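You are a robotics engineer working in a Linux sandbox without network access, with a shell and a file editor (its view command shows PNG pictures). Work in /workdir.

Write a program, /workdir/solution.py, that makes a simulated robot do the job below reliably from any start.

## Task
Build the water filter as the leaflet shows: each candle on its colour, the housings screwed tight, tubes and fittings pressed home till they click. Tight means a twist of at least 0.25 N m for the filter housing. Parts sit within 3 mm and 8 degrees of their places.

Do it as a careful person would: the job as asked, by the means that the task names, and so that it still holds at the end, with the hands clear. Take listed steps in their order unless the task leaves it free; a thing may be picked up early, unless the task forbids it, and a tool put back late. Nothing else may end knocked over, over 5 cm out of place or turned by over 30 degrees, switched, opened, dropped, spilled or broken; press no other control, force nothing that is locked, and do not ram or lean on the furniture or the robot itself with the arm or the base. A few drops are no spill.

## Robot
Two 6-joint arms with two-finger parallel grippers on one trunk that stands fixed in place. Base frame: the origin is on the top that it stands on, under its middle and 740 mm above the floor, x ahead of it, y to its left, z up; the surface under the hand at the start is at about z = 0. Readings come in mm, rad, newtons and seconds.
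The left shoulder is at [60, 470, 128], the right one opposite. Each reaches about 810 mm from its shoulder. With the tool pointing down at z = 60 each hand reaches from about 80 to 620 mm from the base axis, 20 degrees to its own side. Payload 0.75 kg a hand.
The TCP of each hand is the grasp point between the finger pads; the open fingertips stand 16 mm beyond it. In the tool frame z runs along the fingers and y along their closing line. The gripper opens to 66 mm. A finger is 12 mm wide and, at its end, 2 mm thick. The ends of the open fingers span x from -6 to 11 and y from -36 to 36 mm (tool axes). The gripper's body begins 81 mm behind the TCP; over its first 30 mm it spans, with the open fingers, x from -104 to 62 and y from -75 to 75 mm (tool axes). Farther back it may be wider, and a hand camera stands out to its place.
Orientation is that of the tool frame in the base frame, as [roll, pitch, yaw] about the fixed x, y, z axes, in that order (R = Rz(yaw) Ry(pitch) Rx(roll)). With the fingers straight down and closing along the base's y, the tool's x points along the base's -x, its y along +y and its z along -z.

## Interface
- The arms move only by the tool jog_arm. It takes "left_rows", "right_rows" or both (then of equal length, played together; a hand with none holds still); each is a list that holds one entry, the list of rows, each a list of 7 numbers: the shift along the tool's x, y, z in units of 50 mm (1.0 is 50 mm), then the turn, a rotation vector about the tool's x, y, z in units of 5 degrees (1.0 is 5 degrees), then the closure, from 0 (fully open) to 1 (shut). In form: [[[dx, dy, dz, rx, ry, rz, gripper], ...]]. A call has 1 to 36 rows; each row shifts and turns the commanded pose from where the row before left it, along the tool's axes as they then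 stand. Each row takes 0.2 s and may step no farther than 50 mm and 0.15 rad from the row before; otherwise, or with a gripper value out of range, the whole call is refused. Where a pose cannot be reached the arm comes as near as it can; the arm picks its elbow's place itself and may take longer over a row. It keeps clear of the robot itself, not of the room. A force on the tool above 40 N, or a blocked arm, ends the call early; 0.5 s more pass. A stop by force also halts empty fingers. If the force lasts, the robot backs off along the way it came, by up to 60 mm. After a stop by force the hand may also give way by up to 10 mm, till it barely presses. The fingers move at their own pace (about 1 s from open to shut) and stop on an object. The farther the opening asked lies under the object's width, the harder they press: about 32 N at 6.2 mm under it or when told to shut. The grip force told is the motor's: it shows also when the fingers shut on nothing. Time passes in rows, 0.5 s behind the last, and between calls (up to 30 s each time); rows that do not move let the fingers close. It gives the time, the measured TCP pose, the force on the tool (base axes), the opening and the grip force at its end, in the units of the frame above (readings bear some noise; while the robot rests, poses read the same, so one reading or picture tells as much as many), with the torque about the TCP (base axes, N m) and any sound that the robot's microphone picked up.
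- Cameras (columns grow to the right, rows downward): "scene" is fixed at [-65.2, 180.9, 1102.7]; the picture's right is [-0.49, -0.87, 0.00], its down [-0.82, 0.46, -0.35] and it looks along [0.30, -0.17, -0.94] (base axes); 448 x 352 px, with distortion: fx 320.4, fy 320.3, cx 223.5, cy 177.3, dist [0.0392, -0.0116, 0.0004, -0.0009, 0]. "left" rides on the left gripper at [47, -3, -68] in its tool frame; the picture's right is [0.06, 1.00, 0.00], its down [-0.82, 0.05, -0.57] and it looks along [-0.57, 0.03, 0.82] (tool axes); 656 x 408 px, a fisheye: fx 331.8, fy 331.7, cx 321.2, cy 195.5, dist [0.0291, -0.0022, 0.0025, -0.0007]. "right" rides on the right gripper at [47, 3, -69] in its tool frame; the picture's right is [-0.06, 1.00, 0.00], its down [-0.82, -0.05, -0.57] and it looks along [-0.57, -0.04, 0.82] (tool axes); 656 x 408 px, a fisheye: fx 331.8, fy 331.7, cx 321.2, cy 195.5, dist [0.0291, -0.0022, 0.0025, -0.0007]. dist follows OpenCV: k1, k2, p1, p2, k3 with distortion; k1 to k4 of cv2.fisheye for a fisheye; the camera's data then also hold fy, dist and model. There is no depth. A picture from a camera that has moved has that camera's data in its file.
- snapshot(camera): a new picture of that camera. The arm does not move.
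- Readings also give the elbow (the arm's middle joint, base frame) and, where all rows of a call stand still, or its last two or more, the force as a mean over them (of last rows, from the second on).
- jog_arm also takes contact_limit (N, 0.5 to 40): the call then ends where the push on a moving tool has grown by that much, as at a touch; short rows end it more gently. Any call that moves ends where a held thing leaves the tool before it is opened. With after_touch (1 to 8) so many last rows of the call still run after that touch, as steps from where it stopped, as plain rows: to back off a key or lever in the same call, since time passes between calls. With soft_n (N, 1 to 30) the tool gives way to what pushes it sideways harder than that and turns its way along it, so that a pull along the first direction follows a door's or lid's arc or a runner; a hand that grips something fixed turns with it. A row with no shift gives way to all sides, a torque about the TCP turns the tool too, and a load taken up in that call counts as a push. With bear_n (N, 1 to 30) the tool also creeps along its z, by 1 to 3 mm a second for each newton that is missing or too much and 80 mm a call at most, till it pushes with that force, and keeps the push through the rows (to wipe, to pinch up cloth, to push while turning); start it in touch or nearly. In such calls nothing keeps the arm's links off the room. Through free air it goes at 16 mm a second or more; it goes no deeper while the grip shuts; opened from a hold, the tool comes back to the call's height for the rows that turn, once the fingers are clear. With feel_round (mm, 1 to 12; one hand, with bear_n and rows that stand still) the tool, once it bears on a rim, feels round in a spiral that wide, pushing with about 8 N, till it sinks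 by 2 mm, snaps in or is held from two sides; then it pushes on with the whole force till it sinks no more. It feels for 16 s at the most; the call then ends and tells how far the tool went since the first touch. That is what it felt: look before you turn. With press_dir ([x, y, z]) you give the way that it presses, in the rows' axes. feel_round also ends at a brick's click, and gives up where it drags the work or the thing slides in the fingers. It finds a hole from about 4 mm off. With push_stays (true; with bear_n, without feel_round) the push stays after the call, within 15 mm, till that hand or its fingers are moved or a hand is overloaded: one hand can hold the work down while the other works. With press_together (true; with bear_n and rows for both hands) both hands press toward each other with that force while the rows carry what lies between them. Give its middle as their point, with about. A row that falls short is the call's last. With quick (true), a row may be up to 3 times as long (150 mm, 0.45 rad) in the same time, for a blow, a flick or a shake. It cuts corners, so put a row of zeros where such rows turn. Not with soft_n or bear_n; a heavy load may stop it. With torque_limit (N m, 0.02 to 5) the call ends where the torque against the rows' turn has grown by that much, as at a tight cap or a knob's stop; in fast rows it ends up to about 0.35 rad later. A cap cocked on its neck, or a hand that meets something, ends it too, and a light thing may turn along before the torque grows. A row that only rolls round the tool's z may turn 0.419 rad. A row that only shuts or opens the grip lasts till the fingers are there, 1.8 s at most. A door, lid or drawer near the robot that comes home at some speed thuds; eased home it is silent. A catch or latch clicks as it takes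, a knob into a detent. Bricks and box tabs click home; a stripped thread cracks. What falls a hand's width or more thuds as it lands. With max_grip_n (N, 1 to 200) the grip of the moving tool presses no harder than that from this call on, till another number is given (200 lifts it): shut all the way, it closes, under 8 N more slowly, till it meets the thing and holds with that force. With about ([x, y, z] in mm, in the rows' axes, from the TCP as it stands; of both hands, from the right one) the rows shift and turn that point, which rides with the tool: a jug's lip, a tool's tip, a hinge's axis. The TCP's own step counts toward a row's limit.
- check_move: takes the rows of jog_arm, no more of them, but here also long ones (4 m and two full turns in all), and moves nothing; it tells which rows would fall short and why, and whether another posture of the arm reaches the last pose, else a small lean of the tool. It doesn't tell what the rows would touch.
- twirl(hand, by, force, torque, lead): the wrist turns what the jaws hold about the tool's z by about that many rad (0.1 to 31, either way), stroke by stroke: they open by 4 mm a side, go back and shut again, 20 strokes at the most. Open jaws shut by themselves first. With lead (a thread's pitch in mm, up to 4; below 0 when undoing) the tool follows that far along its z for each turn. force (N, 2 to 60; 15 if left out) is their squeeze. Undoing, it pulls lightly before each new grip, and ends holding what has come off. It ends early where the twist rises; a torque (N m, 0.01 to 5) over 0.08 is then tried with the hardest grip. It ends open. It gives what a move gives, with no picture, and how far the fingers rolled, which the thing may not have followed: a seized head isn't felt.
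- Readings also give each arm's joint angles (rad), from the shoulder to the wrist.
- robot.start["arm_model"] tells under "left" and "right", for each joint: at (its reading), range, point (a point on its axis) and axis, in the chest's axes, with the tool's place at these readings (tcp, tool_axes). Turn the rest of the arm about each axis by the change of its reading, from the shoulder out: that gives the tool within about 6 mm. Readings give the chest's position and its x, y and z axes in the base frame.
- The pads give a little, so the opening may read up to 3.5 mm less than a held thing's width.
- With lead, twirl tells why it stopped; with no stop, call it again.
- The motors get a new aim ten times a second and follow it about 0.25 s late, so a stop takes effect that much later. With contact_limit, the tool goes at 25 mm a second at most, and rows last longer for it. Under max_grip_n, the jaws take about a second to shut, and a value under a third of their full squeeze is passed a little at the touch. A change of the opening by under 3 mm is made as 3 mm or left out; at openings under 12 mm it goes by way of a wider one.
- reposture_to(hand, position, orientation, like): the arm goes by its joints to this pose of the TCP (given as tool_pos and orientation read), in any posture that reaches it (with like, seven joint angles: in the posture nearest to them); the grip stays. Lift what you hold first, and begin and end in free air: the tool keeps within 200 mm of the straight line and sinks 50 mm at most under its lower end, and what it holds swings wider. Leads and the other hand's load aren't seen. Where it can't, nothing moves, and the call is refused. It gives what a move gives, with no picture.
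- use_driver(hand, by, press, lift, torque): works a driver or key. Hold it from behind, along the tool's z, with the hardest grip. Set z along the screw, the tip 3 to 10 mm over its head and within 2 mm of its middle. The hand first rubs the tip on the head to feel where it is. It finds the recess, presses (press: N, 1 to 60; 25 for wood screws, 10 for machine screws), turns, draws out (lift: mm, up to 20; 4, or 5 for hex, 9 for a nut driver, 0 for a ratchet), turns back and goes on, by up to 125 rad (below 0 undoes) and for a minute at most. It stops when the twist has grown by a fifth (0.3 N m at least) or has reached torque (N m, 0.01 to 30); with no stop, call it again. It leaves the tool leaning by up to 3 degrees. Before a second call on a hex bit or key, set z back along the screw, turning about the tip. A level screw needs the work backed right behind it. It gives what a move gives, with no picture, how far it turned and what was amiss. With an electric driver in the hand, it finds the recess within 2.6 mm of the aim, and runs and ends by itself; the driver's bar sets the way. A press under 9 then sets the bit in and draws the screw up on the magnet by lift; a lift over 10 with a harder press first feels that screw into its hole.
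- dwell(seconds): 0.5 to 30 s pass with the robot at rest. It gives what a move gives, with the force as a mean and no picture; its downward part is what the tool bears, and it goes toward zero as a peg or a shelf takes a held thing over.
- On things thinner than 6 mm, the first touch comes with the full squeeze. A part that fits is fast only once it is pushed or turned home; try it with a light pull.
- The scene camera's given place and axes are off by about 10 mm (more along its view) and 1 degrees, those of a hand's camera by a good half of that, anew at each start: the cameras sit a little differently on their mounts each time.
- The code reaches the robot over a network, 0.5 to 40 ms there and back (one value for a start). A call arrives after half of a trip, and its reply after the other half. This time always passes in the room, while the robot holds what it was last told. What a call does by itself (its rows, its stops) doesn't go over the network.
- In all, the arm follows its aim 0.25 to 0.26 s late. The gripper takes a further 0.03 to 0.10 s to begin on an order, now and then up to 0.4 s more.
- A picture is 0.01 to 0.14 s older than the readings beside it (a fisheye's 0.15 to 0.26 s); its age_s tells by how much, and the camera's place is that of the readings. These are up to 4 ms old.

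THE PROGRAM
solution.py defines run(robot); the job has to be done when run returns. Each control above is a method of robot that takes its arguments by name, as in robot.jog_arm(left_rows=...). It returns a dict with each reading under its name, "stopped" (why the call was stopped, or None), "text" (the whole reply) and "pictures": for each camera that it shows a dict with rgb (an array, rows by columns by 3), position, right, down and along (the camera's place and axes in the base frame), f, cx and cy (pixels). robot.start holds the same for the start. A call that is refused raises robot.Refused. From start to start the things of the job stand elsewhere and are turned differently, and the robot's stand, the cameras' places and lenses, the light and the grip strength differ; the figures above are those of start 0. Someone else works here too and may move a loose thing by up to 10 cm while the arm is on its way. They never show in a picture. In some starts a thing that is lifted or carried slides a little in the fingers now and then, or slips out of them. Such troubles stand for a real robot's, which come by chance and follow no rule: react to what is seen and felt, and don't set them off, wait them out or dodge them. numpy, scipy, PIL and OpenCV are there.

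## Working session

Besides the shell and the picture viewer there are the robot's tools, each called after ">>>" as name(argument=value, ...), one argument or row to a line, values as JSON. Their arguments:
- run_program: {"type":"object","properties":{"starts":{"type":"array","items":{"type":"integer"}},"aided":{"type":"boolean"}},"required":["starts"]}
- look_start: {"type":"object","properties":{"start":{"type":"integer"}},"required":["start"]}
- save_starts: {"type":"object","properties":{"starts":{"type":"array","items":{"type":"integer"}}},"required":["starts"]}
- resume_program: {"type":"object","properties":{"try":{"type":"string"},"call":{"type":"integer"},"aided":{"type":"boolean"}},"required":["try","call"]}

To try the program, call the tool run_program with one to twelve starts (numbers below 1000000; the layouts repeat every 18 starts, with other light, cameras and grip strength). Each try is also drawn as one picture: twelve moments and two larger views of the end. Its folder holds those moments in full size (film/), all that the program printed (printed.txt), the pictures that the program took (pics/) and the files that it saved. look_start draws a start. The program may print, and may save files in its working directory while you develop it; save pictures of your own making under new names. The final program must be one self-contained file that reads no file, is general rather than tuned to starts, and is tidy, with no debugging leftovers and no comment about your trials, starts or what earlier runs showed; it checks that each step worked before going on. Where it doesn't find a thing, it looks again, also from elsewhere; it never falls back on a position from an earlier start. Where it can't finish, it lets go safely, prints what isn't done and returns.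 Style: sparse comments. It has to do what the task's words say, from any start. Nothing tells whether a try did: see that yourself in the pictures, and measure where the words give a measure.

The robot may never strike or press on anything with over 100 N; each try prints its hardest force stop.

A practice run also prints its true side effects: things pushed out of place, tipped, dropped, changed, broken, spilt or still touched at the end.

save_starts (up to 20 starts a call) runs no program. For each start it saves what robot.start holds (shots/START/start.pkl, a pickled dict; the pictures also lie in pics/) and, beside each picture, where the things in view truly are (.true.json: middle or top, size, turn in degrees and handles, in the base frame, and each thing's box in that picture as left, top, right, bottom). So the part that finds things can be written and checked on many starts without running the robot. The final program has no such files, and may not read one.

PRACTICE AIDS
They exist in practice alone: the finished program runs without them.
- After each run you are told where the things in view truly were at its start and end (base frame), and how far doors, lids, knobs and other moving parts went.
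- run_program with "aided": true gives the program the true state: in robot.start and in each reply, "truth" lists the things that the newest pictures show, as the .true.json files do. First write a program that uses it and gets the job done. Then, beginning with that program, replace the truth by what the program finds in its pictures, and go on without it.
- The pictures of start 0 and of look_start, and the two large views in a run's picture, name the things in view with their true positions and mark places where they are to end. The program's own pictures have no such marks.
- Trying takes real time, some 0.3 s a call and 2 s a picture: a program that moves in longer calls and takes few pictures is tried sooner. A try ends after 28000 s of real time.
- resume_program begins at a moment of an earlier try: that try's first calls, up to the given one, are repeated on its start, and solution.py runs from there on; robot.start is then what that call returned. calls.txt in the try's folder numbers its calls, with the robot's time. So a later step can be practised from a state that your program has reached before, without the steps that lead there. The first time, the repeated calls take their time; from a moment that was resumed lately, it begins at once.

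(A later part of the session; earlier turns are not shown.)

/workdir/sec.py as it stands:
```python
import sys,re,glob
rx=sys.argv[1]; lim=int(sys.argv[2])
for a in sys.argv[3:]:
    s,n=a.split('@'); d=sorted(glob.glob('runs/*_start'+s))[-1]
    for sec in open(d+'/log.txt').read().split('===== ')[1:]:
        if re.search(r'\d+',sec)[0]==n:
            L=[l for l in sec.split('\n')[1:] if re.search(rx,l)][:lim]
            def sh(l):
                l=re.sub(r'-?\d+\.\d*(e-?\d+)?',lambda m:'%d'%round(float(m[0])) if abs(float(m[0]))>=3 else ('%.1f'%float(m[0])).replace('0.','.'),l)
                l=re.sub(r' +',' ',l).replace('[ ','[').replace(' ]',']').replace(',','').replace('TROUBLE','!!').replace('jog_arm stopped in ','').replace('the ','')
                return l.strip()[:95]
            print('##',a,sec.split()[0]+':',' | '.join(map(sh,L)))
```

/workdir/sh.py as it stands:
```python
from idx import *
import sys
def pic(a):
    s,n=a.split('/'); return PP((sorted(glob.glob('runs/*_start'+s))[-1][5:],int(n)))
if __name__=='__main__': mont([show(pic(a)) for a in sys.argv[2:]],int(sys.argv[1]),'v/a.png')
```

```bash
cd /workdir && cat src/a_vision.py
```

```text
"""Builds the three-stage water filter in the order of its leaflet."""
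from collections import namedtuple
from copy import copy
from itertools import product

import cv2
import numpy as np
from scipy.optimize import least_squares
from scipy.spatial.transform import Rotation

UP = np.array([0., 0., 1.])


class Trouble(Exception):
    pass


# ---------------------------------------------------------------- geometry

def pose(R=None, p=None):
    T = np.eye(4)
    if R is not None:
        T[:3, :3] = R
    if p is not None:
        T[:3, 3] = p
    return T


def shift(x=0., y=0., z=0.):
    return pose(p=[x, y, z])


def rot(v):
    return cv2.Rodrigues(np.asarray(v, float))[0]


def turn(axis, degrees):
    return pose(rot(np.eye(3)['xyz'.index(axis)] * np.radians(degrees)))


def inv(T):
    return pose(T[:3, :3].T, -T[:3, :3].T @ T[:3, 3])


def rotvec(R):
    return Rotation.from_matrix(R).as_rotvec()


def from_vec(x):
    return pose(rot(x[3:]), x[:3])


def to_vec(T):
    return np.r_[T[:3, 3], rotvec(T[:3, :3])]


def apply(T, points):
    return np.asarray(points, float) @ T[:3, :3].T + T[:3, 3]


def unit(v):
    return v / (np.linalg.norm(v, axis=-1, keepdims=True) + 1e-12)


def yaw_of(T):
    return np.degrees(np.arctan2(T[1, 0] - T[0, 1], T[0, 0] + T[1, 1]))


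def tilt_of(T):
    return np.degrees(np.arccos(np.clip(T[2, 2], -1, 1)))


def upright(p, yaw=0.):
    return pose(p=p) @ turn('z', yaw)


def spread(mm, degrees):
    return np.r_[np.broadcast_to(mm, 3), np.radians(np.broadcast_to(degrees, 3))].astype(float)


def ramp(x, a, b):
    return np.clip((x - a) / (b - a), 0, 1)


# ---------------------------------------------------------------- pictures

def tint(colours, name):
    """How well white-balanced colours match a named material, from 0 to 1."""
    if name is None:
        return np.ones(colours.shape[:-1], np.float32)
    flat = np.maximum(colours, 1e-3).astype(np.float32).reshape(-1, 1, 3)
    h, s, v = np.moveaxis(cv2.cvtColor(flat, cv2.COLOR_RGB2HSV).reshape(colours.shape), -1, 0)
    hue, sat, val = TINTS[name]
    fit = 1. if hue is None else ramp(np.abs((h - hue[0] + 180) % 360 - 180), hue[1] + hue[2], hue[1])
    for x, edges in ((s, sat), (v, val)):
        for none, full in edges:
            fit = fit * ramp(x, none, full)
    return fit


TINTS = {
    'blue': ((218, 18, 8), [(.25, .5)], [(.12, .2)]),
    'green': ((135, 25, 8), [(.2, .4)], [(.08, .15)]),
    'teal': ((180, 16, 8), [(.25, .45)], [(.08, .15)]),
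    'cream': ((42, 10, 8), [(.08, .17), (.48, .38)], [(.35, .5)]),
    'yellow': ((45, 8, 5), [(.55, .7)], [(.25, .4)]),
    'orange': ((20, 7, 4), [(.62, .74)], [(.15, .28)]),
    'amber': ((20, 11, 5), [(.4, .6)], [(.12, .22)]),
    'glass': ((215, 25, 15), [(.02, .1), (.55, .45)], [(.3, .42)]),
    'red': ((2, 10, 8), [(.35, .55)], [(.2, .32)]),
    'wood': ((27, 8, 8), [(.25, .4)], [(.12, .2)]),
    'black': (None, [(.4, .25)], [(.42, .3)]),
    'dark': (None, [], [(.4, .28)]),
    'grey': (None, [(.25, .14)], [(.3, .42)]),
    'white': (None, [(.2, .1)], [(.45, .65)]),
}

Edge = namedtuple('Edge', 'points tangents outward inner outer')
Fit = namedtuple('Fit', 'T hits tried')


def line(a, b, outward, n, inner, outer=None):
    a, b = np.array(a, float), np.array(b, float)
    points = a + np.linspace(0, 1, n)[:, None] * (b - a)
    return Edge(points, np.tile(unit(b - a), (n, 1)), np.tile(np.array(outward, float), (n, 1)), inner, outer)


def circle(centre, radius, n, inner, outer=None, hole=False):
    a = np.arange(n) * 2 * np.pi / n
    out = np.c_[np.cos(a), np.sin(a), 0 * a]
    return Edge(centre + radius * out, np.cross(UP, out), -out if hole else out, inner, outer)


def keep(edge, chosen):
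    return Edge(*(field[chosen] for field in edge[:3]), *edge[3:])


def facing(edge, eye):
    return (edge.outward * unit(eye - edge.points)).sum(1)


def far(edge, eye, limit=.05):
    return keep(edge, facing(edge, eye) < limit)


def near(edge, eye, limit=.05):
    return keep(edge, facing(edge, eye) > limit)


def seam(radius, z, way, eye, inner):
    """The near half of a line round a cylinder, at which its colour ends on the way up or down."""
    edge = near(circle([0, 0, z], radius, 48, inner), eye, .2)
    return edge._replace(outward=0 * edge.outward + way * UP)


def flanks(path, radius, eye, inner, outer=None):
    """The two outlines of a round bar that runs along path."""
    path = np.asarray(path, float)
    along = unit(np.gradient(path, axis=0))
    sight = eye - path
    across = sight - (sight * along).sum(1)[:, None] * along
    k = np.minimum(radius / np.linalg.norm(across, axis=1), 1)[:, None]
    clear = (np.linalg.norm(across, axis=1) > .25 * np.linalg.norm(sight, axis=1)) & (k[:, 0] < .95)
    edges = []
    for side in (-1, 1):
        out = k * unit(across) + side * np.sqrt(1 - k * k) * unit(np.cross(along, across))
        edges.append(keep(Edge(path + radius * out, along, out, inner, outer), clear))
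    return edges


def post(z0, z1, n, x=0., y=0.):
    return np.c_[np.full(n, x), np.full(n, y), np.linspace(z0, z1, n)]


def bend(y, z, radius, first, last, n=8):
    a = np.radians(np.linspace(first, last, n))
    return np.c_[0 * a, y + radius * np.cos(a), z + radius * np.sin(a)]


def lathe(*profile, n=60):
    """Points on a round solid, from (radius, height) pairs."""
    return np.concatenate([circle([0, 0, z], radius, n, None).points for radius, z in profile])


def pipe(path, radius):
    """The convex pieces of a round bar that runs along a path in the y-z plane."""
    legs = unit(np.diff(path, axis=0))
    cuts = [apply(pose(np.c_[[1, 0, 0], np.cross(along, [1, 0, 0]), along], p), lathe((radius, 0), n=36))
            for p, along in zip(path, unit(np.r_[legs[:1], legs] + np.r_[legs, legs[-1:]]))]
    return [np.r_[a, b] for a, b in zip(cuts, cuts[1:])]


def outline(solids, eye, step, inner, outer=None):
    """The outline of a body made of convex solids, with a point every so many mm."""
    sight = np.concatenate(solids).mean(0) - eye
    right = unit(np.cross(sight, np.eye(3)[np.abs(sight).argmin()]))
    frame = np.c_[right, np.cross(unit(sight), right)] * (sight @ sight)
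    hulls, pieces = [], []

    def flatten(points):
        return (points - eye) @ frame / ((points - eye) @ sight)[:, None]

    for points in solids:
        flat = flatten(points)
        hull = cv2.convexHull(flat.astype(np.float32), returnPoints=False)[:, 0]
        hull = np.r_[hull, hull[0]]
        sides = np.diff(flat[hull], axis=0)
        run = np.r_[0, np.linalg.norm(sides, axis=1).cumsum()]
        share, k = np.modf(np.interp(np.arange(step / 2, run[-1], step), run, np.arange(len(run))))
        a, b = points[hull[k.astype(int)]], points[hull[k.astype(int) + 1]]
        spots = a + share[:, None] * (b - a)
        out = unit(np.cross(b - a, spots - eye))
        pieces.append((spots, unit(b - a), out * np.sign((out * (spots - points.mean(0))).sum(1))[:, None]))
        hulls.append((flat[hull[:-1]], unit(sides[:, ::-1] * [-1, 1])))
    edge = Edge(*map(np.concatenate, zip(*pieces)), inner, outer)
    flat = flatten(edge.points + .1 * edge.outward)
    depth = np.max([(flat @ inward.T - (corners * inward).sum(1)).min(1) for corners, inward in hulls], 0)
    return keep(edge, depth < .03)


def body(colour, step, *solids):
    return lambda eye: [outline(solids, eye, step, colour)]


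def placed(model, T):
    back, R = inv(T), T[:3, :3].T
    return lambda eye: [Edge(apply(T, e.points), e.tangents @ R, e.outward @ R, *e[3:]) for e in model(apply(back, eye))]


def finger_model(width):
    def model(eye):
        edges = []
        for s in (-1, 1):
            y = width / 2
            front, back = np.array([8.66, s * (y - .24), 14.76]), np.array([-1.18, s * (y - .24), 14.76])
            root, rim, ridge = np.array([-21.17, s * (y + 5.36), -40]), front + [0, s * 1.97, 0], [15.54, s * (y + 17), -20]
            edges += [line(.85 * front + .15 * back, .15 * front + .85 * back, [0, -s, 1], 12, 'dark'),
                      line(.95 * back + .05 * root, root, [-1, -s, 0], 30, 'dark'),
                      line(.95 * rim + .05 * np.array(ridge), ridge, [1, s, 1], 30, 'dark')]
        return edges
    return model


class Picture:
    """A hand camera's picture, with the camera's place in the room and in the tool."""

    def __init__(self, data, tool, mount, width, cast=None):
        self.data, self.tool, self.mount, self.width = data, tool, mount, width
        rgb = data['rgb'].astype(np.float32)
        smooth = cv2.GaussianBlur(rgb, (0, 0), 1.5)
        low = smooth.min(2)
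        white = np.median(smooth[low >= np.percentile(low, 96)], 0)
        self.cast = np.clip(white / white[1], [.86, 1, .84], [1.16, 1, 1.1]) if cast is None else cast
        self.img = cv2.GaussianBlur(rgb / np.float32(self.cast * np.clip(white[1], 165, 240)), (0, 0), .7)
        self.free = np.ones(low.shape, np.uint8)
        self.free[:4], self.free[-4:], self.free[:, :4], self.free[:, -4:] = 0, 0, 0, 0
        self.screens = []

    @property
    def camera(self):
        return self.tool @ self.mount

    def behind(self, posts):
        """The same picture, without what these posts hide."""
        picture = copy(self)
        picture.screens = posts
        return picture

    def mask_fingers(self):
        for s in (-1, 1):
            y = self.width / 2
            corners = np.array([(9.5, y - 1, 15.3), (-1.8, y - 1, 15.3), (-34, y + 8, -75), (-34, y + 90, -75), (30, y + 60, -68),
                                (24, y + 45, -38), (19, y + 21, -24), (9.5, y + 2.3, 15.3)]) * [1, s, 1]
            outline = np.concatenate([np.linspace(a, b, 12) for a, b in zip(corners, np.roll(corners, -1, 0))])
            cv2.fillPoly(self.free, [self.project(apply(inv(self.mount), outline)).round().astype(np.int32)], 0)

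    def project(self, P):
        d = self.data
        r = np.hypot(P[..., 0], P[..., 1]) + 1e-9
        angle = np.arctan2(r, P[..., 2])
        k = angle * np.polyval([*d['dist'][::-1], 1], np.minimum(angle, 1.6) ** 2) / r
        return np.stack([d['f'] * P[..., 0] * k + d['cx'], d['fy'] * P[..., 1] * k + d['cy']], -1)

    def on_level(self, uv, z):
        """Where the sight lines through these pixels meet the level z."""
        d = self.data
        xy = (np.asarray(uv, float) - [d['cx'], d['cy']]) / [d['f'], d['fy']]
        angle = bent = np.linalg.norm(xy, axis=-1, keepdims=True) + 1e-9
        for _ in range(6):
            angle = bent / np.polyval([*d['dist'][::-1], 1], angle ** 2)
        C = self.camera
        ray = np.concatenate([np.sin(angle) * xy / bent, np.cos(angle)], -1) @ C[:3, :3].T
        return C[:3, 3] + ray * (z - C[2, 3]) / np.minimum(ray[..., 2:], -1e-3)

    def sample(self, uv):
        grid = uv.reshape(len(uv), -1, 2).astype(np.float32)
        return cv2.remap(self.img, grid, None, cv2.INTER_CUBIC, borderMode=cv2.BORDER_REPLICATE).reshape(*uv.shape[:-1], 3)

    def shows(self, Pc):
        """Which points, given in the camera's frame, are neither masked nor behind a known post."""
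        uv = self.project(Pc)
        h, w = self.free.shape
        ok = (self.free[np.clip(uv[:, 1], 0, h - 1).astype(int), np.clip(uv[:, 0], 0, w - 1).astype(int)] > 0) & (Pc[:, 2] > 15)
        if len(self.screens):
            C, (x, y, radius, z0, z1) = self.camera, np.transpose(self.screens)
            dx, dy, dz = (C[:3, :3] @ Pc.T + 1e-9)[..., None]
            x, y = x - C[0, 3], y - C[1, 3]
            t0, t1 = np.sort([(z0 - C[2, 3]) / dz, (z1 - C[2, 3]) / dz], 0).clip(0, 1)
            t = np.clip((dx * x + dy * y) / (dx * dx + dy * dy), t0, t1)
            ok &= ((t1 <= t0) | (np.hypot(t * dx - x, t * dy - y) > radius)).all(1)
        return ok

    def blobs(self, name, least=25):
        """The pixels of each patch of a material."""
        mask = ((tint(self.img, name) > .5) & (self.free > 0)).astype(np.uint8)
        if len(self.screens):
            mask[mask > 0] = self.shows(apply(inv(self.camera), self.on_level(np.argwhere(mask)[:, ::-1], 0)))
        count, labels, stats, _ = cv2.connectedComponentsWithStats(mask)
        return [np.argwhere(labels == i)[:, ::-1] for i in range(1, count) if stats[i, 4] >= least]

    def plan_view(self, z):
        """The picture as seen from above on the level z, 2 mm a pixel: colours, validity and each pixel's place."""
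        C = self.camera
        span = 2 * np.arange(-int(.75 * (C[2, 3] - z)) - 20, int(.75 * (C[2, 3] - z)) + 21)
        spots = np.stack([*np.meshgrid(C[0, 3] + span, C[1, 3] + span), np.full((len(span),) * 2, z)], -1)
        local = apply(inv(C), spots)
        return self.sample(self.project(local)), self.shows(local.reshape(-1, 3)).reshape(len(span), -1), spots

    def trace(self, T, edge, reach):
        """Looks across an edge, placed by T in the camera's frame, for where it really is."""
        edge = keep(edge, self.shows(apply(T, edge.points)))
        if not len(edge.points):
            return np.zeros((0, 3)), np.zeros((0, 2)), np.zeros((0, 2)), 0
        uv = self.project(apply(T, edge.points))
        along = unit(self.project(apply(T, edge.points + .3 * edge.tangents)) - uv)
        normal = along[:, ::-1] * [-1, 1]
        outward = self.project(apply(T, edge.points + .3 * edge.outward)) - uv
        normal *= np.where((normal * outward).sum(1) < 0, -1, 1)[:, None]
        gap = 4
        steps = np.arange(-int(2 * reach) - gap - 1, int(2 * reach) + gap + 2) * .5
        grid = uv[:, None] + steps[None, :, None] * normal[:, None]
        colours = sum(self.sample(grid + k * along[:, None]) for k in (-1, 0, 1)) / 3
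        slope = np.linalg.norm(colours[:, 2:] - colours[:, :-2], axis=2)[:, gap - 1:1 - gap]
        inside = tint(colours, edge.inner)
        match = inside[:, :-2 * gap] * tint(colours, edge.outer)[:, 2 * gap:]
        if edge.inner:
            match = match * (1 - .7 * inside[:, 2 * gap:])
        steps = steps[gap:-gap]
        peak = (slope[:, 1:-1] >= slope[:, 2:]) & (slope[:, 1:-1] > slope[:, :-2])
        score = peak * match[:, 1:-1] * np.sqrt(slope[:, 1:-1]) * (1 - .4 * (steps[1:-1] / reach) ** 2)
        i, j = np.arange(len(uv)), score.argmax(1) + 1
        before, top, after = slope[i, j - 1], slope[i, j], slope[i, j + 1]
        offset = steps[j] + .25 * (before - after) / np.minimum(before - 2 * top + after, -1e-6)
        ok = (score[i, j - 1] > 0) & (match[i, j] > .2) & (top * np.minimum(1.5 * match[i, j], 1) ** 2 > .025)
        return edge.points[ok], (uv + offset[:, None] * normal)[ok], normal[ok], len(uv)


def fit(views, T0, sigma, reaches=(12, 6, 3, 2), start=None):
    """Fits a pose near T0 to the edges of views: (picture, camera pose, model) each."""
    x = np.zeros(6) if start is None else to_vec(inv(T0) @ start)
    for reach in reaches:
        found, tried = [], 0
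        for picture, camera, model in views:
            T = inv(camera) @ T0 @ from_vec(x)
            traces = [picture.trace(T, edge, reach) for edge in model(inv(T)[:3, 3])]
            found.append((picture, inv(camera) @ T0, *(np.concatenate([t[k] for t in traces]) for k in range(3))))
            tried += sum(t[3] for t in traces)

        def misses(x):
            D = from_vec(x)
            return np.concatenate([((p.project(apply(T @ D, P)) - uv) * n).sum(1) for p, T, P, uv, n in found])

        for scale in (reach / 2, reach / 3, reach / 4, reach / 4):
            r = misses(x)
            J = np.array([(misses(x + 1e-5 * e) - r) * 1e5 for e in np.eye(6)]).T
            w = 1 / (1 + (r / scale) ** 2) / max(1., reach / 4) ** 2
            x = x - np.linalg.solve(J.T @ (J * w[:, None]) + np.diag(sigma ** -2.), J.T @ (w * r) + x / sigma ** 2)
    depths = np.concatenate([apply(T @ from_vec(x), P)[:, 2] for _, T, P, _, _ in found])
    return Fit(T0 @ from_vec(x), int((np.abs(misses(x)) < np.clip(140 / depths, 1, 1.6)).sum()), tried)


def best_fit(views, T0, sigma, reaches, nudges, enough=.7):
    """The same, begun again from nudged poses for as long as too few of the edges are found."""
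    best = fit(views, T0, sigma, reaches)
    for nudge in nudges:
        if best.hits > enough * best.tried:
            break
        found = fit(views, T0 @ nudge, sigma, reaches)
        if found.hits > 1.1 * best.hits + 2:
            best = found
    return best


def around(distance, n=6):
    return [pose(p=p) for p in circle([0, 0, 0], distance, n, None).points]
```

```bash
cd /workdir && cat src/b_kit.py; ls runs/029_start55/p02[0-2]*; OMP_NUM_THREADS=1 python3 sh.py 2 55/208 55/211
```

```text
# ---------------------------------------------------------------- the kit

PLATE, DISC, COLLET = 30., 44., 47.8
NEAR_ROW, LEAFLET = -66.9, 425.
IN_TRAY = ('tube', 'gauge', 'elbow')
BOSSES = {'cream': 90., 'black': 0., 'green': -90.}
COLLETS = [(NEAR_ROW, y, 'blue') for y in (70, 20, -20, -70)] + [(NEAR_ROW, 120, 'black'), (0, 147.9, 'orange')]
HEAD_POSTS = ([(0, y, 23.5, PLATE, DISC) for y in BOSSES.values()] + [(0, y, 6, DISC, 56) for y in BOSSES.values()] +
              [(x, y, 8, PLATE, COLLET) for x, y, _ in COLLETS] + [(0, -147.9, 8, PLATE, COLLET), (NEAR_ROW, -120, 3, PLATE, 46)])


def plate_sides(z, colour):
    x0, x1, y = -89.9, 39.33, 169.7
    sides = [([x0, -y + 6, z], [x0, y - 6, z], [-1, 0, 0], 60), ([x1, -y + 6, z], [x1, y - 6, z], [1, 0, 0], 60),
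             ([x0 + 6, y, z], [x1 - 6, y, z], [0, 1, 0], 30), ([x0 + 6, -y, z], [x1 - 6, -y, z], [0, -1, 0], 30)]
    return [line(*side, colour, 'wood') for side in sides]


def head_model(eye):
    edges = [circle([0, y, DISC], 19.9, 48, colour, 'grey') for colour, y in BOSSES.items()]
    for x, y, colour in COLLETS:
        edges.append(far(circle([x, y, COLLET], 7.88, 28, colour, 'grey'), eye, .1))
        edges.append(near(circle([x, y, 45.5], 7.93, 28, colour, 'grey'), eye, .1))
    edges.append(far(circle([0, -147.9, COLLET], 5.2, 30, 'grey', 'dark', hole=True), eye, .1))
    return edges + [far(side, eye, 0) for side in plate_sides(28.17, 'white')] + [near(side, eye) for side in plate_sides(6.5, 'grey')]


def ring_model(eye):
    return flanks(circle([0, 0, 2], 26.2, 60, None).points, 2, eye, 'red')


def candle_model(colour):
    return lambda eye: [far(circle([0, 0, 75], 19.1, 60, 'white'), eye, 0), near(circle([0, 0, 70.2], 18.8, 60, None, colour), eye, .1),
                        circle([0, 0, 75], 6.3, 30, 'white', hole=True), *flanks(post(10, 66, 16), 18.5, eye, colour),
                        near(circle([0, 0, 5], 18.5, 60, colour), eye, .08)]


DOME = lathe((27.15, 18), (27.15, 88.3), (25.2, 92.7), (18.3, 96.8), (12.8, 99.2))
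BUNG_CAP = lathe((12, 8.9), (12, 16), (11.6, 17))
KNOB = np.r_[lathe((14, 1), (14, 15.5), n=10), lathe((11, 19))]
BARREL = shift(z=33.3) @ turn('x', -90)
ELBOW = [lathe((8.1, 21.5), (8.3, 33), (8, 35.2), (7.2, 37.2), (5.9, 38.9), (4.2, 40.2), (2.1, 41)),
         apply(BARREL, lathe((8, 0), (8, 18.2), (7, 22.4)))]
COLLAR = lathe((8.15, 18), (8.15, 33.6), (4.5, 36.9))
HOOK = np.r_[bend(26, 135, 26, 180, 90, 12), bend(38.5, 135, 26, 90, 0, 12), post(132, 125, 3, y=64.5)]


def tube_path(foot):
    return np.r_[[[0, 25, foot]], bend(14.6, 38.4, 10.4, 0, 90, 5), bend(-14.6, 38.4, 10.4, 90, 180, 5), [[0, -25, foot]]]


def bowl_model(eye):
    glass = outline([DOME], eye, 2, None)
    return [keep(glass, glass.points[:, 2] > 19), far(circle([0, 0, 14.15], 27.6, 90, 'blue', hole=True), eye, -.15)]


def housing_model(eye):
    return [near(circle([0, 0, 0], 28.2, 90, 'blue'), eye, .02), *bowl_model(eye)]


def knob_model(eye):
    """The knob's glossy side mirrors the ground, so only its top rim can be trusted."""
    edge = outline([KNOB], eye, .7, 'teal')
    return [keep(edge, edge.points[:, 2] > 12)]


def gauge_model(eye):
    return [circle([0, 0, 42], 18.3, 90, 'white', 'dark'), near(circle([0, 0, 26.7], 20, 60, None), eye, .05)]


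def mouth_model(eye):
    return [circle([0, 0, 22.4], 4.7, 24, None, hole=True)] if unit(eye - 22.4 * UP)[2] > .3 else []


def elbow_model(eye):
    return [outline(ELBOW, eye, .9, 'amber'), *placed(mouth_model, BARREL)(eye)]


def shoulder_model(eye):
    """The spout is a mirror: what faces upward stands out best, which is the shoulder of its collar and its hook."""
    edge, toward = outline([COLLAR[60:]], eye, .7, 'grey'), unit(eye * [1, 1, 0])
    beside = np.abs(edge.points @ np.cross(UP, toward)) > 5.3
    return [keep(edge, beside | (edge.points @ toward > 0)), near(circle([0, 0, 36.9], 4.5, 30, None), eye, .2)]


def spout_model(eye):
    return shoulder_model(eye) + flanks(HOOK, 4, eye, None)


def spout_foot_model(eye):
    edge = outline([COLLAR, lathe((3.55, -1.9), (4.45, -1), (4.5, 60))], eye, 1., None)
    return shoulder_model(eye) + [keep(edge, edge.points[:, 2] < 32.6)]


def disc(outer, inner=0.):
    return lambda x, y: np.maximum(np.hypot(x, y) - outer, inner - np.hypot(x, y) if inner else -outer)


def bar(y0, y1, radius):
    return lambda x, y: np.hypot(x, y - np.clip(y, y0, y1)) - radius


def cloud(points, radius):
    return [(x, y, radius, z - radius, z + radius) for x, y, z in points]


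# A part's frame lies at the middle of its foot. model: its edges as it stands; whole: those with its stem free. rest: its pose
# where it is kept. mark: the material, the height and the shape of its top; yaws: the turns of that shape that differ; nudges:
# other poses that show much the same top. posts: upright cylinders (x, y, radius, bottom, top) that it fills.
Kind = namedtuple('Kind', 'count model rest mark posts yaws nudges whole', defaults=([0], [], None))
KINDS = {
    'ring': Kind(3, ring_model, shift(z=16), ('red', 2, disc(28.5, 23.8)), [(0, 0, 28, 0, 4)]),
    **{colour + ' candle': Kind(1, candle_model(colour), shift(), ('white', 75, disc(18.5, 5.9)), [(0, 0, 18.5, 0, 75)]) for colour in BOSSES},
    'bung': Kind(3, body('yellow', 1.1, BUNG_CAP), shift(z=5), ('yellow', 14, disc(12.5)), [(0, 0, 5.5, 0, 9), (0, 0, 12, 9, 17)]),
    'housing': Kind(3, housing_model, shift(), ('glass', 88, disc(27)), [(0, 0, 28, 0, 100)]),
    'tube': Kind(2, body('blue', 1.3, *pipe(tube_path(17.5), 4.75)), shift(z=5), ('blue', 49, bar(-24, 24, 5)),
                 [(0, y, 5, 0 if abs(y) > 20 else 44, 53) for y in np.linspace(-25, 25, 7)], range(-90, 90, 15),
                 [shift(y=8), shift(y=-8)], body('blue', 1., *pipe(tube_path(0), 4.75))),
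    'gauge': Kind(1, gauge_model, shift(z=5), ('white', 42, disc(18.3)), [(0, 0, 5, 0, 27), (0, 0, 20, 27, 42)]),
    'elbow': Kind(1, elbow_model, shift(z=4.5) @ turn('x', -4), ('orange', 33, bar(0, 15, 8)),
                  [(0, 0, 5, 0, 21), (0, 0, 8, 21, 41), (0, 15, 8, 25, 41)], range(-180, 180, 30),
                  [shift(y=7) @ turn('z', yaw) @ shift(y=-7) for yaw in (180, 35, -35, 145, -145, 70, -70, 110, -110)]),
    'knob': Kind(1, knob_model, shift(), ('teal', 12, disc(14)), [(0, 0, 13.5, 0, 19)], [0], [turn('z', 12), turn('z', 24)]),
    'spout': Kind(1, shoulder_model, shift(z=5) @ turn('x', -2), None,
                  [(0, 0, 8.5, 0, 35), (0, 0, 5, 35, 135), *cloud(HOOK[::2], 5.5)], whole=spout_foot_model),
}


def with_underside(model, radius):
    return lambda eye: model(eye) + [circle([0, 0, 0], radius, 20, None)] * bool(unit(eye)[2] < -.25)


def lying_candle_model(colour):
    def model(eye):
        ends = outline([lathe((19, 0), (19, 75))], eye, 2, 'white')
        return [keep(ends, np.abs(ends.points[:, 2] - 37.5) > 34), *flanks(post(8, 67, 26), 18.5, eye, colour),
                seam(18.8, 4.8, -1, eye, colour), seam(18.8, 70.2, 1, eye, colour)]
    return model


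def lying_housing_model(eye):
    edge = outline([DOME, lathe((28.2, 0), (28.2, 14))], eye, 2, None)
    return [keep(edge, edge.points[:, 2] > 19), keep(edge._replace(inner='blue'), edge.points[:, 2] < 13), seam(28, 14.2, 1, eye, 'blue')]


def lying_gauge_model(eye):
    return [outline([lathe((20, 26.7), (20, 42))], eye, 2.5, None)] + gauge_model(eye)[:int(unit(eye - 42 * UP)[2] > .1)]


# How a part looks after a fall. colour, middle: its most telling patch and how far up it that lies; tilts: those to look for;
# rests: those at which it can be put down.
Fallen = namedtuple('Fallen', 'model colour middle tilts rests')
FALLEN = {
    'ring': Fallen(ring_model, 'red', 2, (0, 22, 42), (0,)),
    **{colour + ' candle': Fallen(lying_candle_model(colour), colour, 37.5, (0, 65, 90), (0, 180, 90)) for colour in BOSSES},
    'bung': Fallen(body('yellow', 1.1, BUNG_CAP, lathe((5, 0), (5.8, 1.5), (5.8, 9))), 'yellow', 11, (0, 49, 90, 180), (49, 90)),
    'housing': Fallen(lying_housing_model, 'blue', 7, (0, 70, 90, 110), (0, 90)),
    'tube': Fallen(body('blue', 2., *pipe(tube_path(0), 4.75)), 'blue', 33, (0, 60, 90, 120), (90,)),
    'gauge': Fallen(lying_gauge_model, 'white', 42, (0, 58), (58,)),
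    'elbow': Fallen(body('orange', 1.3, *ELBOW, lathe((4.6, -1), (4.6, 22))), 'orange', 27, (0, 90, -90), (85,)),
    'knob': Fallen(with_underside(body('teal', 1., KNOB), 3), 'teal', 9.5, (0, 90, 180), (0, 90)),
}


def merit(found):
    return found.hits - .7 * (found.tried - found.hits)


def fallen_candidates(picture, fallen, spots):
    """Poses about these spots in which the outline of a fallen part best encloses its colours."""
    steps, matches, guesses = np.array(list(product(range(-24, 25, 3), repeat=2))), {}, []
    for spot, tilt, yaw in product(spots, fallen.tilts, range(0, 360, 15)):
        T, score = upright(spot, yaw) @ turn('y', tilt) @ shift(z=-fallen.middle), np.zeros(len(steps))
        seen = inv(picture.camera) @ T
        for edge, side in product(fallen.model(inv(seen)[:3, 3]), (1, -1)):
            if edge.inner not in matches:
                matches[edge.inner] = cv2.GaussianBlur(np.float32(tint(picture.img, edge.inner)), (0, 0), 1.5)
            edge = keep(edge, picture.shows(apply(seen, edge.points)))
            u, v = (picture.project(apply(seen, edge.points - 2 * side * edge.outward)).round().astype(int)[:, None] + steps).T
            score += side * matches[edge.inner].take(v * picture.free.shape[1] + u, mode='clip').sum(1)
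        pixel = picture.project(apply(inv(picture.camera), spot)) + steps[score.argmax()]
        guesses.append((score.max(), tilt, pose(p=picture.on_level(pixel, spot[2]) - spot) @ T))
    guesses.sort(key=lambda guess: -guess[0])
    return [T for tilt in fallen.tilts for _, _, T in [guess for guess in guesses if guess[1] == tilt][:5]]


def candidates(picture, kind):
    """Poses at which the picture shows the top of such a part."""
    colour, height, shape = kind.mark
    colours, seen, spots = picture.plan_view(kind.rest[2, 3] + height)
    match = (tint(colours, colour) * seen).astype(np.float32)
    x, y = np.meshgrid(*[np.arange(-34., 35, 2)] * 2)
    scores = []
    for yaw in np.radians(kind.yaws):
        gap = shape(x * np.cos(yaw) + y * np.sin(yaw), y * np.cos(yaw) - x * np.sin(yaw))
        inside, beside = gap < 0, (gap > 1) & (gap < 6)
        beside = beside / np.maximum(np.hypot(x, y), 3) ** 2
        scores.append(cv2.filter2D(match, -1, inside / inside.sum() - beside / beside.sum()))
    best, which, found = np.max(scores, 0), np.argmax(scores, 0), []
    while best.max() > .38 and len(found) < 7:
        peak = np.unravel_index(best.argmax(), best.shape)
        found.append(upright(spots[peak], kind.yaws[which[peak]]) @ pose(kind.rest[:3, :3]) @ shift(z=-height))
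        best[np.linalg.norm(spots - spots[peak], axis=-1) < 30] = 0
    return found


def refine(picture, model, T, sigma, reaches=(10, 6, 3, 2), nudges=(), enough=.7):
    return best_fit([(picture, picture.camera, model)], T, sigma, reaches, nudges, enough)


def find_border(pictures, heading, beyond, longest):
    """The nearest straight end of the wooden top toward a heading: a frame with x across it, and its seen length."""
    way, points = turn('z', heading)[:3, 0], []
    for picture in pictures:
        colours, seen, spots = picture.plan_view(0.)
        wood, pale = (seen & (tint(colours, name) > .4) for name in ('wood', 'grey'))
        step = -np.round(way[1::-1]).astype(int)
        ends = wood & ~np.roll(wood, step, (0, 1)) & np.roll(pale, 8 * step, (0, 1)) & (spots @ way > beyond)
        points.append(spots[ends])
    points, lines = np.concatenate(points), []
    for yaw in heading + np.arange(-25, 25.1, 1):
        x, y, _ = apply(turn('z', -yaw), points).T
        for level in np.unique(np.round(x / 4) * 4):
            along = np.unique(np.round(y[np.abs(x - level) < 4] / 4)) * 4
            if len(along) > 35:
                along = max((along[(along >= first) & (along < first + longest)] for first in along), key=len)
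                lines.append((len(along) - .15 * level / np.cos(np.radians(yaw - heading)), yaw, level, along[1], along[-2]))
    if not lines:
        return None, 0
    _, yaw, level, first, last = max(lines)
    return turn('z', yaw) @ shift(level, (first + last) / 2), last - first
runs/029_start55/p0204.pkl
runs/029_start55/p0208.pkl
runs/029_start55/p0211.pkl
runs/029_start55/p0217.pkl
runs/029_start55/p0220.pkl
runs/029_start55/p0226.pkl
runs/029_start55/p0229.pkl
```

View /workdir/v/a.png

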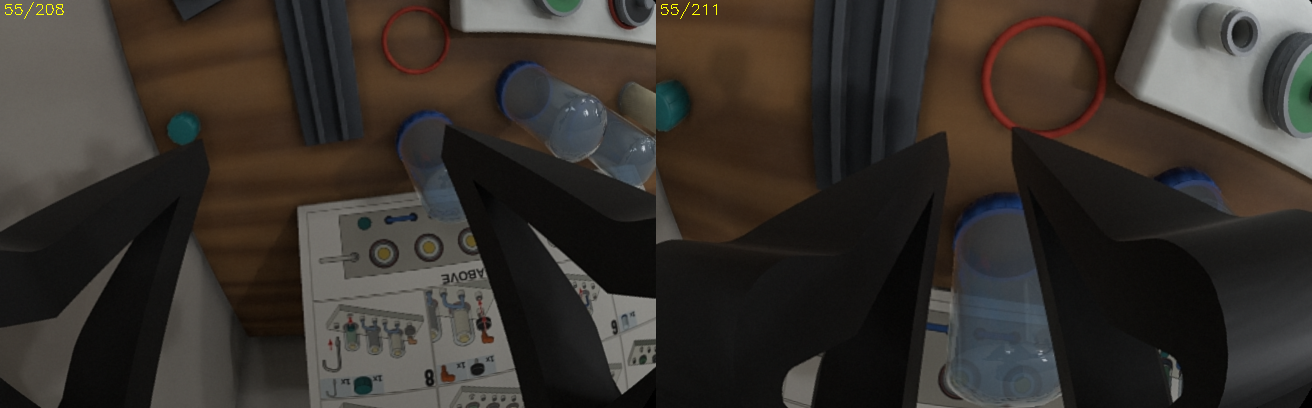

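```bash
cd /workdir && grep -n "=====" runs/029_start55/log.txt | head -12; awk '/=====/{n++} n<=2' runs/029_start55/log.txt | grep -E "=====|FORCED|sought|lies|TROUBLE|AFTER|plan" | cut -c1-150; cat moved.py | head -30
```

```text
2:===== ring 61 71.7
31:===== ring 119 148.4
64:===== ring 205 261.7
109:===== cream candle 333 457.5
130:===== black candle 373 518.0
149:===== green candle 410 554.3
169:===== slide 446
183:===== bung 470 621.8
296:===== bung 757 1000.5
395:===== bung 1046 1402.8
417:===== housing 1081 1443.3
456:===== housing 1187 1606.3
===== ring 61 71.7
 plan right 1 lean 0 from [ 0.  0. -1.] to [ 0.  0. -1.] 3.6
 FORCED DROP 78 [ 282.88 -349.64  162.1 ]
 TROUBLE 79 dropped
 sought 84 15 [array([ 221.16, -445.78,    9.03])]
 lies 93 [ 217.7  -444.88   16.68] 0.8276427106926506 16.276207463309447 194 409 TRUE [229.0, -446.0] z[16.0, 20.0] tilt 0 yaw -64.0
 plan right 4 lean 0 from [-0.01 -0.01 -1.  ] to [ 0.  0. -1.] 3.6
 AFTER ring 118 [-0.5  -0.37  0.8   0.58 -0.26  0.  ] 50 68 TRUE [285.0, -82.0] z[30.0, 34.0] tilt 0 yaw -28.0 
===== ring 119 148.4
 plan right 1 lean 0 from [ 0.  0. -1.] to [ 0.  0. -1.] 3.6
 FORCED DROP 132 [ 322.96 -275.06  137.41]
 TROUBLE 133 dropped
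 sought 138 15 [array([ 339.52, -365.09,    9.47])]
 lies 147 [ 392.53 -441.98   14.61] 5.304264840659242 12.016895060264748 42 55 TRUE [402.0, -440.0] z[16.0, 20.0] tilt 0 yaw -85.0
 sought 150 15 [array([ 339.07, -366.13,    6.82])]
 lies 159 [ 392.76 -442.01   14.71] 5.5889305906321445 11.980031907697478 60 112 TRUE [402.0, -440.0] z[16.0, 20.0] tilt 0 yaw -85.0
 plan right 6 lean 0 from [ 0.07  0.06 -1.  ] to [ 0.  0. -1.] 3.6
 AFTER ring 184 [ 0.13  0.44  7.92  5.84  5.86 -0.05] 80 89 TRUE [290.0, -171.0] z[33.0, 47.0] tilt 9 yaw -55.0 
 AFTER ring 204 [ 0.11  0.23  0.56 -0.47  0.32  0.  ] 34 34 TRUE [291.0, -172.0] z[30.0, 34.0] tilt 0 yaw -55.0 
from idx import *
import sys
for run in sorted({k[0] for k in IDX if k[0].startswith(sys.argv[1])}):
    known={}
    for k in sorted(k for k in IDX if k[0]==run):
        by={}
        for t in IDX[k]['truth']: by.setdefault(t['name'],[]).append(t)
        for name,ts in by.items():
            full={'sealing ring':3,'candle bung':3,'filter housing':3,'link tube':2}.get(name,1)
            if len(ts)!=full: continue
            for i,t in enumerate(ts):
                o=known.get((name,i))
                if o:
                    d=np.linalg.norm(np.subtract(t['centre'],o[1]['centre'])[:2])
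                    if d>12 and (abs(t['centre'][2]-o[1]['centre'][2])<4 and t['centre'][2]<100 or t['tilt']>30): print(run[4:],name,i,o[0],'->',k[1],o[1]['centre'],t['centre'],'d %.0f'%d,'yaw',o[1]['yaw'],t['yaw'],'tilt',t['tilt'])
                known[name,i]=(k[1],t)
```

```bash
cd /workdir && python3 sec.py 'FORCED|lies|TROUBLE|relay|lay |track|width' 22 49@518 53@573 54@666 57@387 57@716 60@518
```

```text
## 49@518 bung: track 524 [4 -.8 -.7 -.0 .0 .0] 65 69 | track 527 [-.4 .2 -1.0 .0 -.0 .0] 70 70 | width 22 33 | FORCED DROP 532 [300 -282 133] | !! 533 dropped | lies 547 [326 -375 -1.8] 23 -4 176 281 TRUE [303 -575] z[37 54] tilt 0 yaw -87 | track 550 [.5 .5 -1.1 -.4 .2 -5] 55 72 | track 553 [.4 .8 -2.6 -.3 .8 .1] 53 71 | !! 554 hand does not get to bung | lies 569 [326 -377 -2.5] 23 -5 184 285 TRUE [303 -575] z[37 54] tilt 0 yaw -87 | track 572 [.6 .9 -1.2 -.3 -.1 -7] 64 72 | !! 573 right arm was stopped | lies 588 [327 -376 -3] 22 -5 187 282 TRUE [303 -575] z[37 54] tilt 0 yaw -87 | track 591 [.4 .7 -1.0 -.3 .3 7] 38 72 | track 594 [-.3 1.2 -.1 -.2 .1 .1] 33 71 | !! 596 hand does not get to bung | lies 611 [322 -373 12] 127 -8 188 279 TRUE [289 -176] z[111 128] tilt 1 yaw -111 | lies 623 [327 -375 -4] 20 -6 152 281 TRUE [303 -575] z[37 54] tilt 0 yaw -87 | !! 686 no bung is found | lies 698 [327 -377 -2.4] 23 -5 167 282 TRUE [303 -575] z[37 54] tilt 0 yaw -87 | track 702 [.3 .9 -.2 .0 .0 -.1] 27 72 | track 705 [.1 .3 -.0 -.1 .1 .0] 26 73
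## 53@573 bung: track 581 [-.4 -1.0 .2 -.0 -.0 -.0] 66 70 | track 584 [-.3 -.1 .1 .0 -.0 -.0] 70 70 | width 22 33 | FORCED DROP 588 [345 -169 139] | !! 589 dropped | lies 603 [279 -568 .9] 1.6 .8 40 47 TRUE [280 -565] z[5 22] tilt 0 yaw -74 | lies 615 [279 -566 1.6] 1.5 1.4 37 43 TRUE [280 -565] z[5 22] tilt 0 yaw -74 | lies 660 [339 -541 6] 13 5 107 163 TRUE [336 -550] z[5 22] tilt 0 yaw -74 | track 664 [.8 -1.5 .4 .3 .3 1.6] 56 70 | track 667 [-.7 -.8 -.2 .1 .3 .0] 37 70 | width 22 33 | lies 704 [360 -72 1.0] 23 -1.1 134 211 TRUE [371 -77] z[.0 17] tilt 0 yaw -18 | track 707 [.5 -.6 -1.3 -.1 .3 -1.3] 62 72 | track 710 [.7 .2 .6 .3 -.3 .0] 55 71 | width 22 33 | lies 741 [269 -155 27] 35 24 130 195 TRUE [269 -161] z[30 47] tilt 180 yaw -25 | track 744 [.9 -.7 -2.4 .1 .0 2.6] 40 73 | track 747 [-.6 -.2 -.6 -.2 -.1 -.1] 57 74 | width 22 33 | lies 778 [300 -136 40] 81 29 82 169 TRUE [308 -150] z[25 59] tilt 90 yaw -172 | relay? 334 49 | track 781 [.1 .1 -.3 .6 .1 -.2] 50 71
## 54@666 bung: track 672 [-.4 -.2 -.1 .0 -.0 -.0] 69 69 | track 675 [-.3 -.3 -.2 .0 .0 .0] 65 70 | width 23 31 | FORCED DROP 681 [373 -320 137] | !! 682 dropped | lies 696 [362 -568 8] 51 4 102 176 TRUE [364 -560] z[5 22] tilt 0 yaw -95 | track 699 [-1.3 -5 -.2 -.0 .1 -.2] 21 72 | !! 699 bung is not where it was | lies 726 [369 -549 20] 120 1.3 119 169 TRUE [364 -560] z[5 22] tilt 0 yaw -95 | relay? inf 53 | track 730 [2.1 -.2 .7 .2 -.1 1.4] 27 73 | track 733 [-.0 .5 1.4 .2 -.1 .1] 26 73 | width 22 31 | lay 740 [155 -170 12] 90 | !! 741 right arm met something on its way | lay 743 [155 -170 12] 90 | !! 744 right arm met something on its way | lay 746 [155 -170 12] 90 | !! 747 right arm met something on its way | lay 749 [155 -170 12] 90 | !! 750 right arm met something on its way | lay 752 [155 -170 12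] 90
## 57@387 bung: track 395 [-.7 -.1 -.3 -.0 .0 -.0] 65 70 | track 398 [-.1 -.5 -.6 -.0 .0 -.0] 70 70 | width 23 33 | FORCED DROP 402 [353 -245 143] | !! 403 dropped | lies 417 [373 -400 -4] 14 -6 164 284 TRUE [342 -587] z[5 22] tilt 0 yaw -89 | track 420 [-.3 -.5 -.9 -.1 .2 .5] 51 70 | track 423 [.4 -.2 -.7 -.4 .1 -.0] 55 70 | width 34 .0 | !! 429 bung is not in fingers | lay 431 [371 -260 4] 49 | lies 451 [378 -262 18] 158 -1.9 164 209 TRUE [342 -587] z[5 22] tilt 0 yaw -89 | relay? inf inf | !! 451 bung cannot be reached | lies 466 [376 -260 15] 155 -5 176 206 TRUE [342 -587] z[5 22] tilt 0 yaw -89 | relay? inf inf | !! 466 bung cannot be reached | lies 481 [382 -249 -2.4] 48 -6 187 216 TRUE [342 -587] z[5 22] tilt 0 yaw -89 | lies 493 [379 -259 18] 177 .3 158 210 TRUE [342 -587] z[5 22] tilt 0 yaw -89 | relay? inf inf | !! 493 bung cannot be reached | lies 508 [386 -259 -5] 30 -8 182 215 TRUE [342 -587] z[5 22] tilt 0 yaw -89
## 57@716 bung: !! 725 no bung stands ready | lies 746 [383 -249 .1] 51 -4 110 169 TRUE [375 -252] z[.0 17] tilt 180 yaw 15 | relay? 294 306 | track 749 [-1.5 -1.2 -.9 .0 .0 -.6] 46 72 | !! 750 right arm was stopped | lies 765 [385 -259 -4] 26 -6 168 215 TRUE [375 -252] z[.0 17] tilt 180 yaw 15 | lies 777 [386 -258 -4] 32 -6 155 215 TRUE [269 -206] z[111 128] tilt 0 yaw -88 | !! 841 no bung is found | lies 853 [386 -259 -3] 31 -6 173 215 TRUE [269 -206] z[111 128] tilt 0 yaw -88 | lies 865 [383 -256 18] 165 -1.8 139 212 TRUE [375 -252] z[.0 17] tilt 180 yaw 15 | relay? inf inf | !! 865 bung cannot be reached | lies 880 [384 -260 -2.8] 27 -5 163 214 TRUE [269 -206] z[111 128] tilt 0 yaw -88 | relay? 190 293 | track 883 [-4 -.2 -1.1 .0 .1 2.5] 38 73 | track 886 [2.2 -.6 -1.2 .1 -.1 .0] 26 74 | width 22 33 | !! 893 right arm was stopped | lies 909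 [411 -264 -.1] 62 -7 166 215 TRUE [380 -251] z[.0 17] tilt 180 yaw 25 | lies 921 [401 -271 18] 178 .9 158 209 TRUE [380 -251] z[.0 17] tilt 180 yaw 25 | relay? inf inf | !! 921 bung cannot be reached
## 60@518 bung: track 527 [1.3 1.0 -.0 .0 -.0 -.0] 66 69 | track 530 [.2 .0 -.1 .0 -.0 .0] 66 70 | width 22 33 | FORCED DROP 535 [297 -168 134] | !! 536 dropped | lies 550 [371 -300 18] 168 -1.6 125 218 TRUE [374 -297] z[.0 17] tilt 180 yaw -141 | relay? inf 395 | track 553 [-.5 -.1 -.0 .0 .0 .0] 2 70 | !! 553 bung is not where it was | lies 568 [374 -294 20] 159 -.6 189 282 TRUE [374 -297] z[.0 17] tilt 180 yaw -141 | relay? inf 335 | track 571 [.3 1.8 -.2 -.2 -.2 1.6] 18 73 | !! 571 bung is not where it was | lies 586 [384 -294 -4] 59 -9 171 244 TRUE [374 -297] z[.0 17] tilt 180 yaw -141 | lies 598 [381 -299 -6] 38 -10 149 235 TRUE [374 -297] z[.0 17] tilt 180 yaw -141 | !! 662 no bung is found | lies 675 [369 -301 -3] 21 -5 188 284 TRUE [374 -297] z[.0 17] tilt 180 yaw -141 | relay? 174 192 | track 678 [.7 .9 -1.6 -.2 .5 6] 71 71 | track 681 [.3 .4 -1.7 -.3 .5 -.0] 69 71 | !! 682 hand does not get to bung | lies 697 [375 -296 20] 161 .5 184 282 TRUE [374 -297] z[.0 17] tilt 180 yaw -141
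```

```bash
cd /workdir && cat idx.py; cat t9.py; ls runs/029_start60/p05[3-7]* runs/029_start49/p05[3-5]* | tr '\n' ' '
```

```text
from off import *
import os
IDX=load('idx.pkl') if os.path.exists('idx.pkl') else {}
if __name__=='__main__':
    for f in sorted(glob.glob('runs/02[4-9]_start*/p[0-9]*.pkl')+glob.glob('runs/0[3-9]*_start*/p[0-9]*.pkl')):
        k=(f.split('/')[1],int(f[-8:-4]))
        if k not in IDX:
            d=load(f); IDX[k]=dict(cam=d['tool']@d['mount'],tool=d['tool'],width=d['width'],truth=d['truth'] or [],side=d['side'])
    pickle.dump(IDX,open('idx.pkl','wb')); print(len(IDX))
def views(name,maxd=250,cond=lambda t:True):
    out=[]
    for k,v in IDX.items():
        for t in v['truth']:
            if name in t['name'] and cond(t):
                c=apply(inv(v['cam']),t['centre']); d=np.linalg.norm(c)
                if d<maxd and c[2]>0 and abs(c[0]/c[2])<1.2 and -.62<c[1]/c[2]<.3: out.append((k,t,d))
    return out
def PP(k):
    d=load(f'/workdir/runs/{k[0]}/p{k[1]:04d}.pkl'); p=Picture(d['data'],d['tool'],d['mount'],d['width'],cast(k[0],d['side'])); p.q=d['q']; p.truth=d['truth']; p.side=d['side']; p.n='%s/%d'%(k[0][9:],k[1]); p.mask_fingers(); return p
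def true_T(t,c,tiltx=0):
    return upright(t['centre'],t['yaw']+90)@turn('x',tiltx)@pose(p=-np.array(c,float))
TN={'cream candle':'sediment','black candle':'carbon','green candle':'mineral'}
_F={}
def frame(run):
    "my frame <- true frame"
    if run not in _F:
        J=job(sorted(glob.glob(f'runs/{run}/s0*.pkl'))[0]); ts=[t for k,v in IDX.items() if k[0]==run and k[1]<61 for t in v['truth']]; a=[];b=[]
        for p in J.room.parts:
            c=[t['centre'][:2] for t in ts if TN.get(p.name,p.name) in t['name']]
            if p.T is not None and c and p.sort not in('elbow','spout'):
                c=min(c,key=lambda c:np.linalg.norm(c-p.T[:2,3]))
                if np.linalg.norm(c-p.T[:2,3])<25: a.append(c); b.append(p.T[:2,3])
        a=np.c_[a,np.zeros(len(a))]; x=least_squares(lambda x:(apply(upright([*x[:2],0],x[2]),a)[:,:2]-b).ravel(),[0,0,0],loss='soft_l1').x
        _F[run]=upright([*x[:2],0],x[2])
    return _F[run]
from fallen import *
import time,sys
Arm.may_go=lambda a,T:True
CASES+=[('028_start42','housing',0,[442,451],None),('028_start46','ring',0,[81,84],None),('028_start46','tube',0,[837,840],None)]
def case(c):
    run,name,at,ns,t=c
    J=J_at(run,ns[0]); R=J.room; part=[p for p in R.parts if p.name==name][-1]
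    if run<'028':
        L=open(f'runs/{run}/log.txt').read()
        for nm,n in re.findall(r'===== drop ([a-z ]+) (\d+)',L):
            if int(n)<ns[0]: part=[p for p in R.parts if p.name==nm and not p.done][-1]; part.done=True; part.T=None
        if 'start22' in run: part=min((p for p in R.parts if p.name==name),key=lambda p:np.linalg.norm(p.T[:3,3]-at))
    else: part=next(p for p in R.parts if p.name==name and not p.done)
    t0=time.time(); ps=[PP((run,n)) for n in ns]; gs=[f.T for p in ps for f in R.sight_fallen(p,part)[:4]]; s=''; im=None; M=FALLEN[name].model
    k=1.5 if name in('bung','knob','elbow','gauge') else .8 if name=='housing' else 1
    if gs:
        f=R.pin_down(ps,part)
        h={'ring':2,'candle':37.5,'bung':8.5,'housing':50,'tube':27,'gauge':21,'elbow':20,'knob':10}[part.sort]; c=apply(f.T,[0,7*(name=='elbow'),h])
        s='%d/%d tilt %.0f low %.0f '%(f.hits,f.tried,tilt_of(f.T),part.lowest(f.T))+(str((c-apply(frame(run),t['centre'])).round())+' true %d'%t['tilt'] if t else str(c.round()))
        im=cv2.resize(show(ps[-1],[(f.T,M)],k,(c,81/k)),(162,162))
        if len(sys.argv)>2:
            R.map_ground(ps,FALLEN[name].colour); part.lies(f.T); place=dict(STEPS)[name]
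            for a in [J.right]+[J.left]*(part.sort in('tube','gauge','elbow')):
                w=J.plan(a,part,seats(part,place)); s+=' |%s %.0f'%(a.side[0],w.effort)
                if w.effort>40: w=J.plan(a,part,J.rests(a,part),True); s+=' relay %.0f'%w.effort+(' t%.0f'%tilt_of(w.place) if w.hold else '')
    elif t: im=cv2.resize(show(ps[-1],[],k,(apply(frame(run),t['centre']),81/k)),(162,162)); s='MISSED true %d'%t['tilt']
    return '%s %s %.0fs %s'%(ps[-1].n,name[:7],time.time()-t0,s),im
from multiprocessing import Pool
out=Pool(2).map(case,[c for c in CASES if c[1].split()[-1] in sys.argv[1].split(',')],1)
for s,_ in out: print(s)
mont([im for _,im in out if im is not None],8,'v/a.png')
runs/029_start49/p0538.pkl runs/029_start49/p0541.pkl runs/029_start49/p0544.pkl runs/029_start49/p0547.pkl runs/029_start49/p0550.pkl runs/029_start49/p0553.pkl runs/029_start60/p0530.pkl runs/029_start60/p0541.pkl runs/029_start60/p0544.pkl runs/029_start60/p0547.pkl runs/029_start60/p0550.pkl runs/029_start60/p0553.pkl runs/029_start60/p0559.pkl runs/029_start60/p0562.pkl runs/029_start60/p0565.pkl runs/029_start60/p0568.pkl runs/029_start60/p0571.pkl runs/029_start60/p0577.pkl 
```

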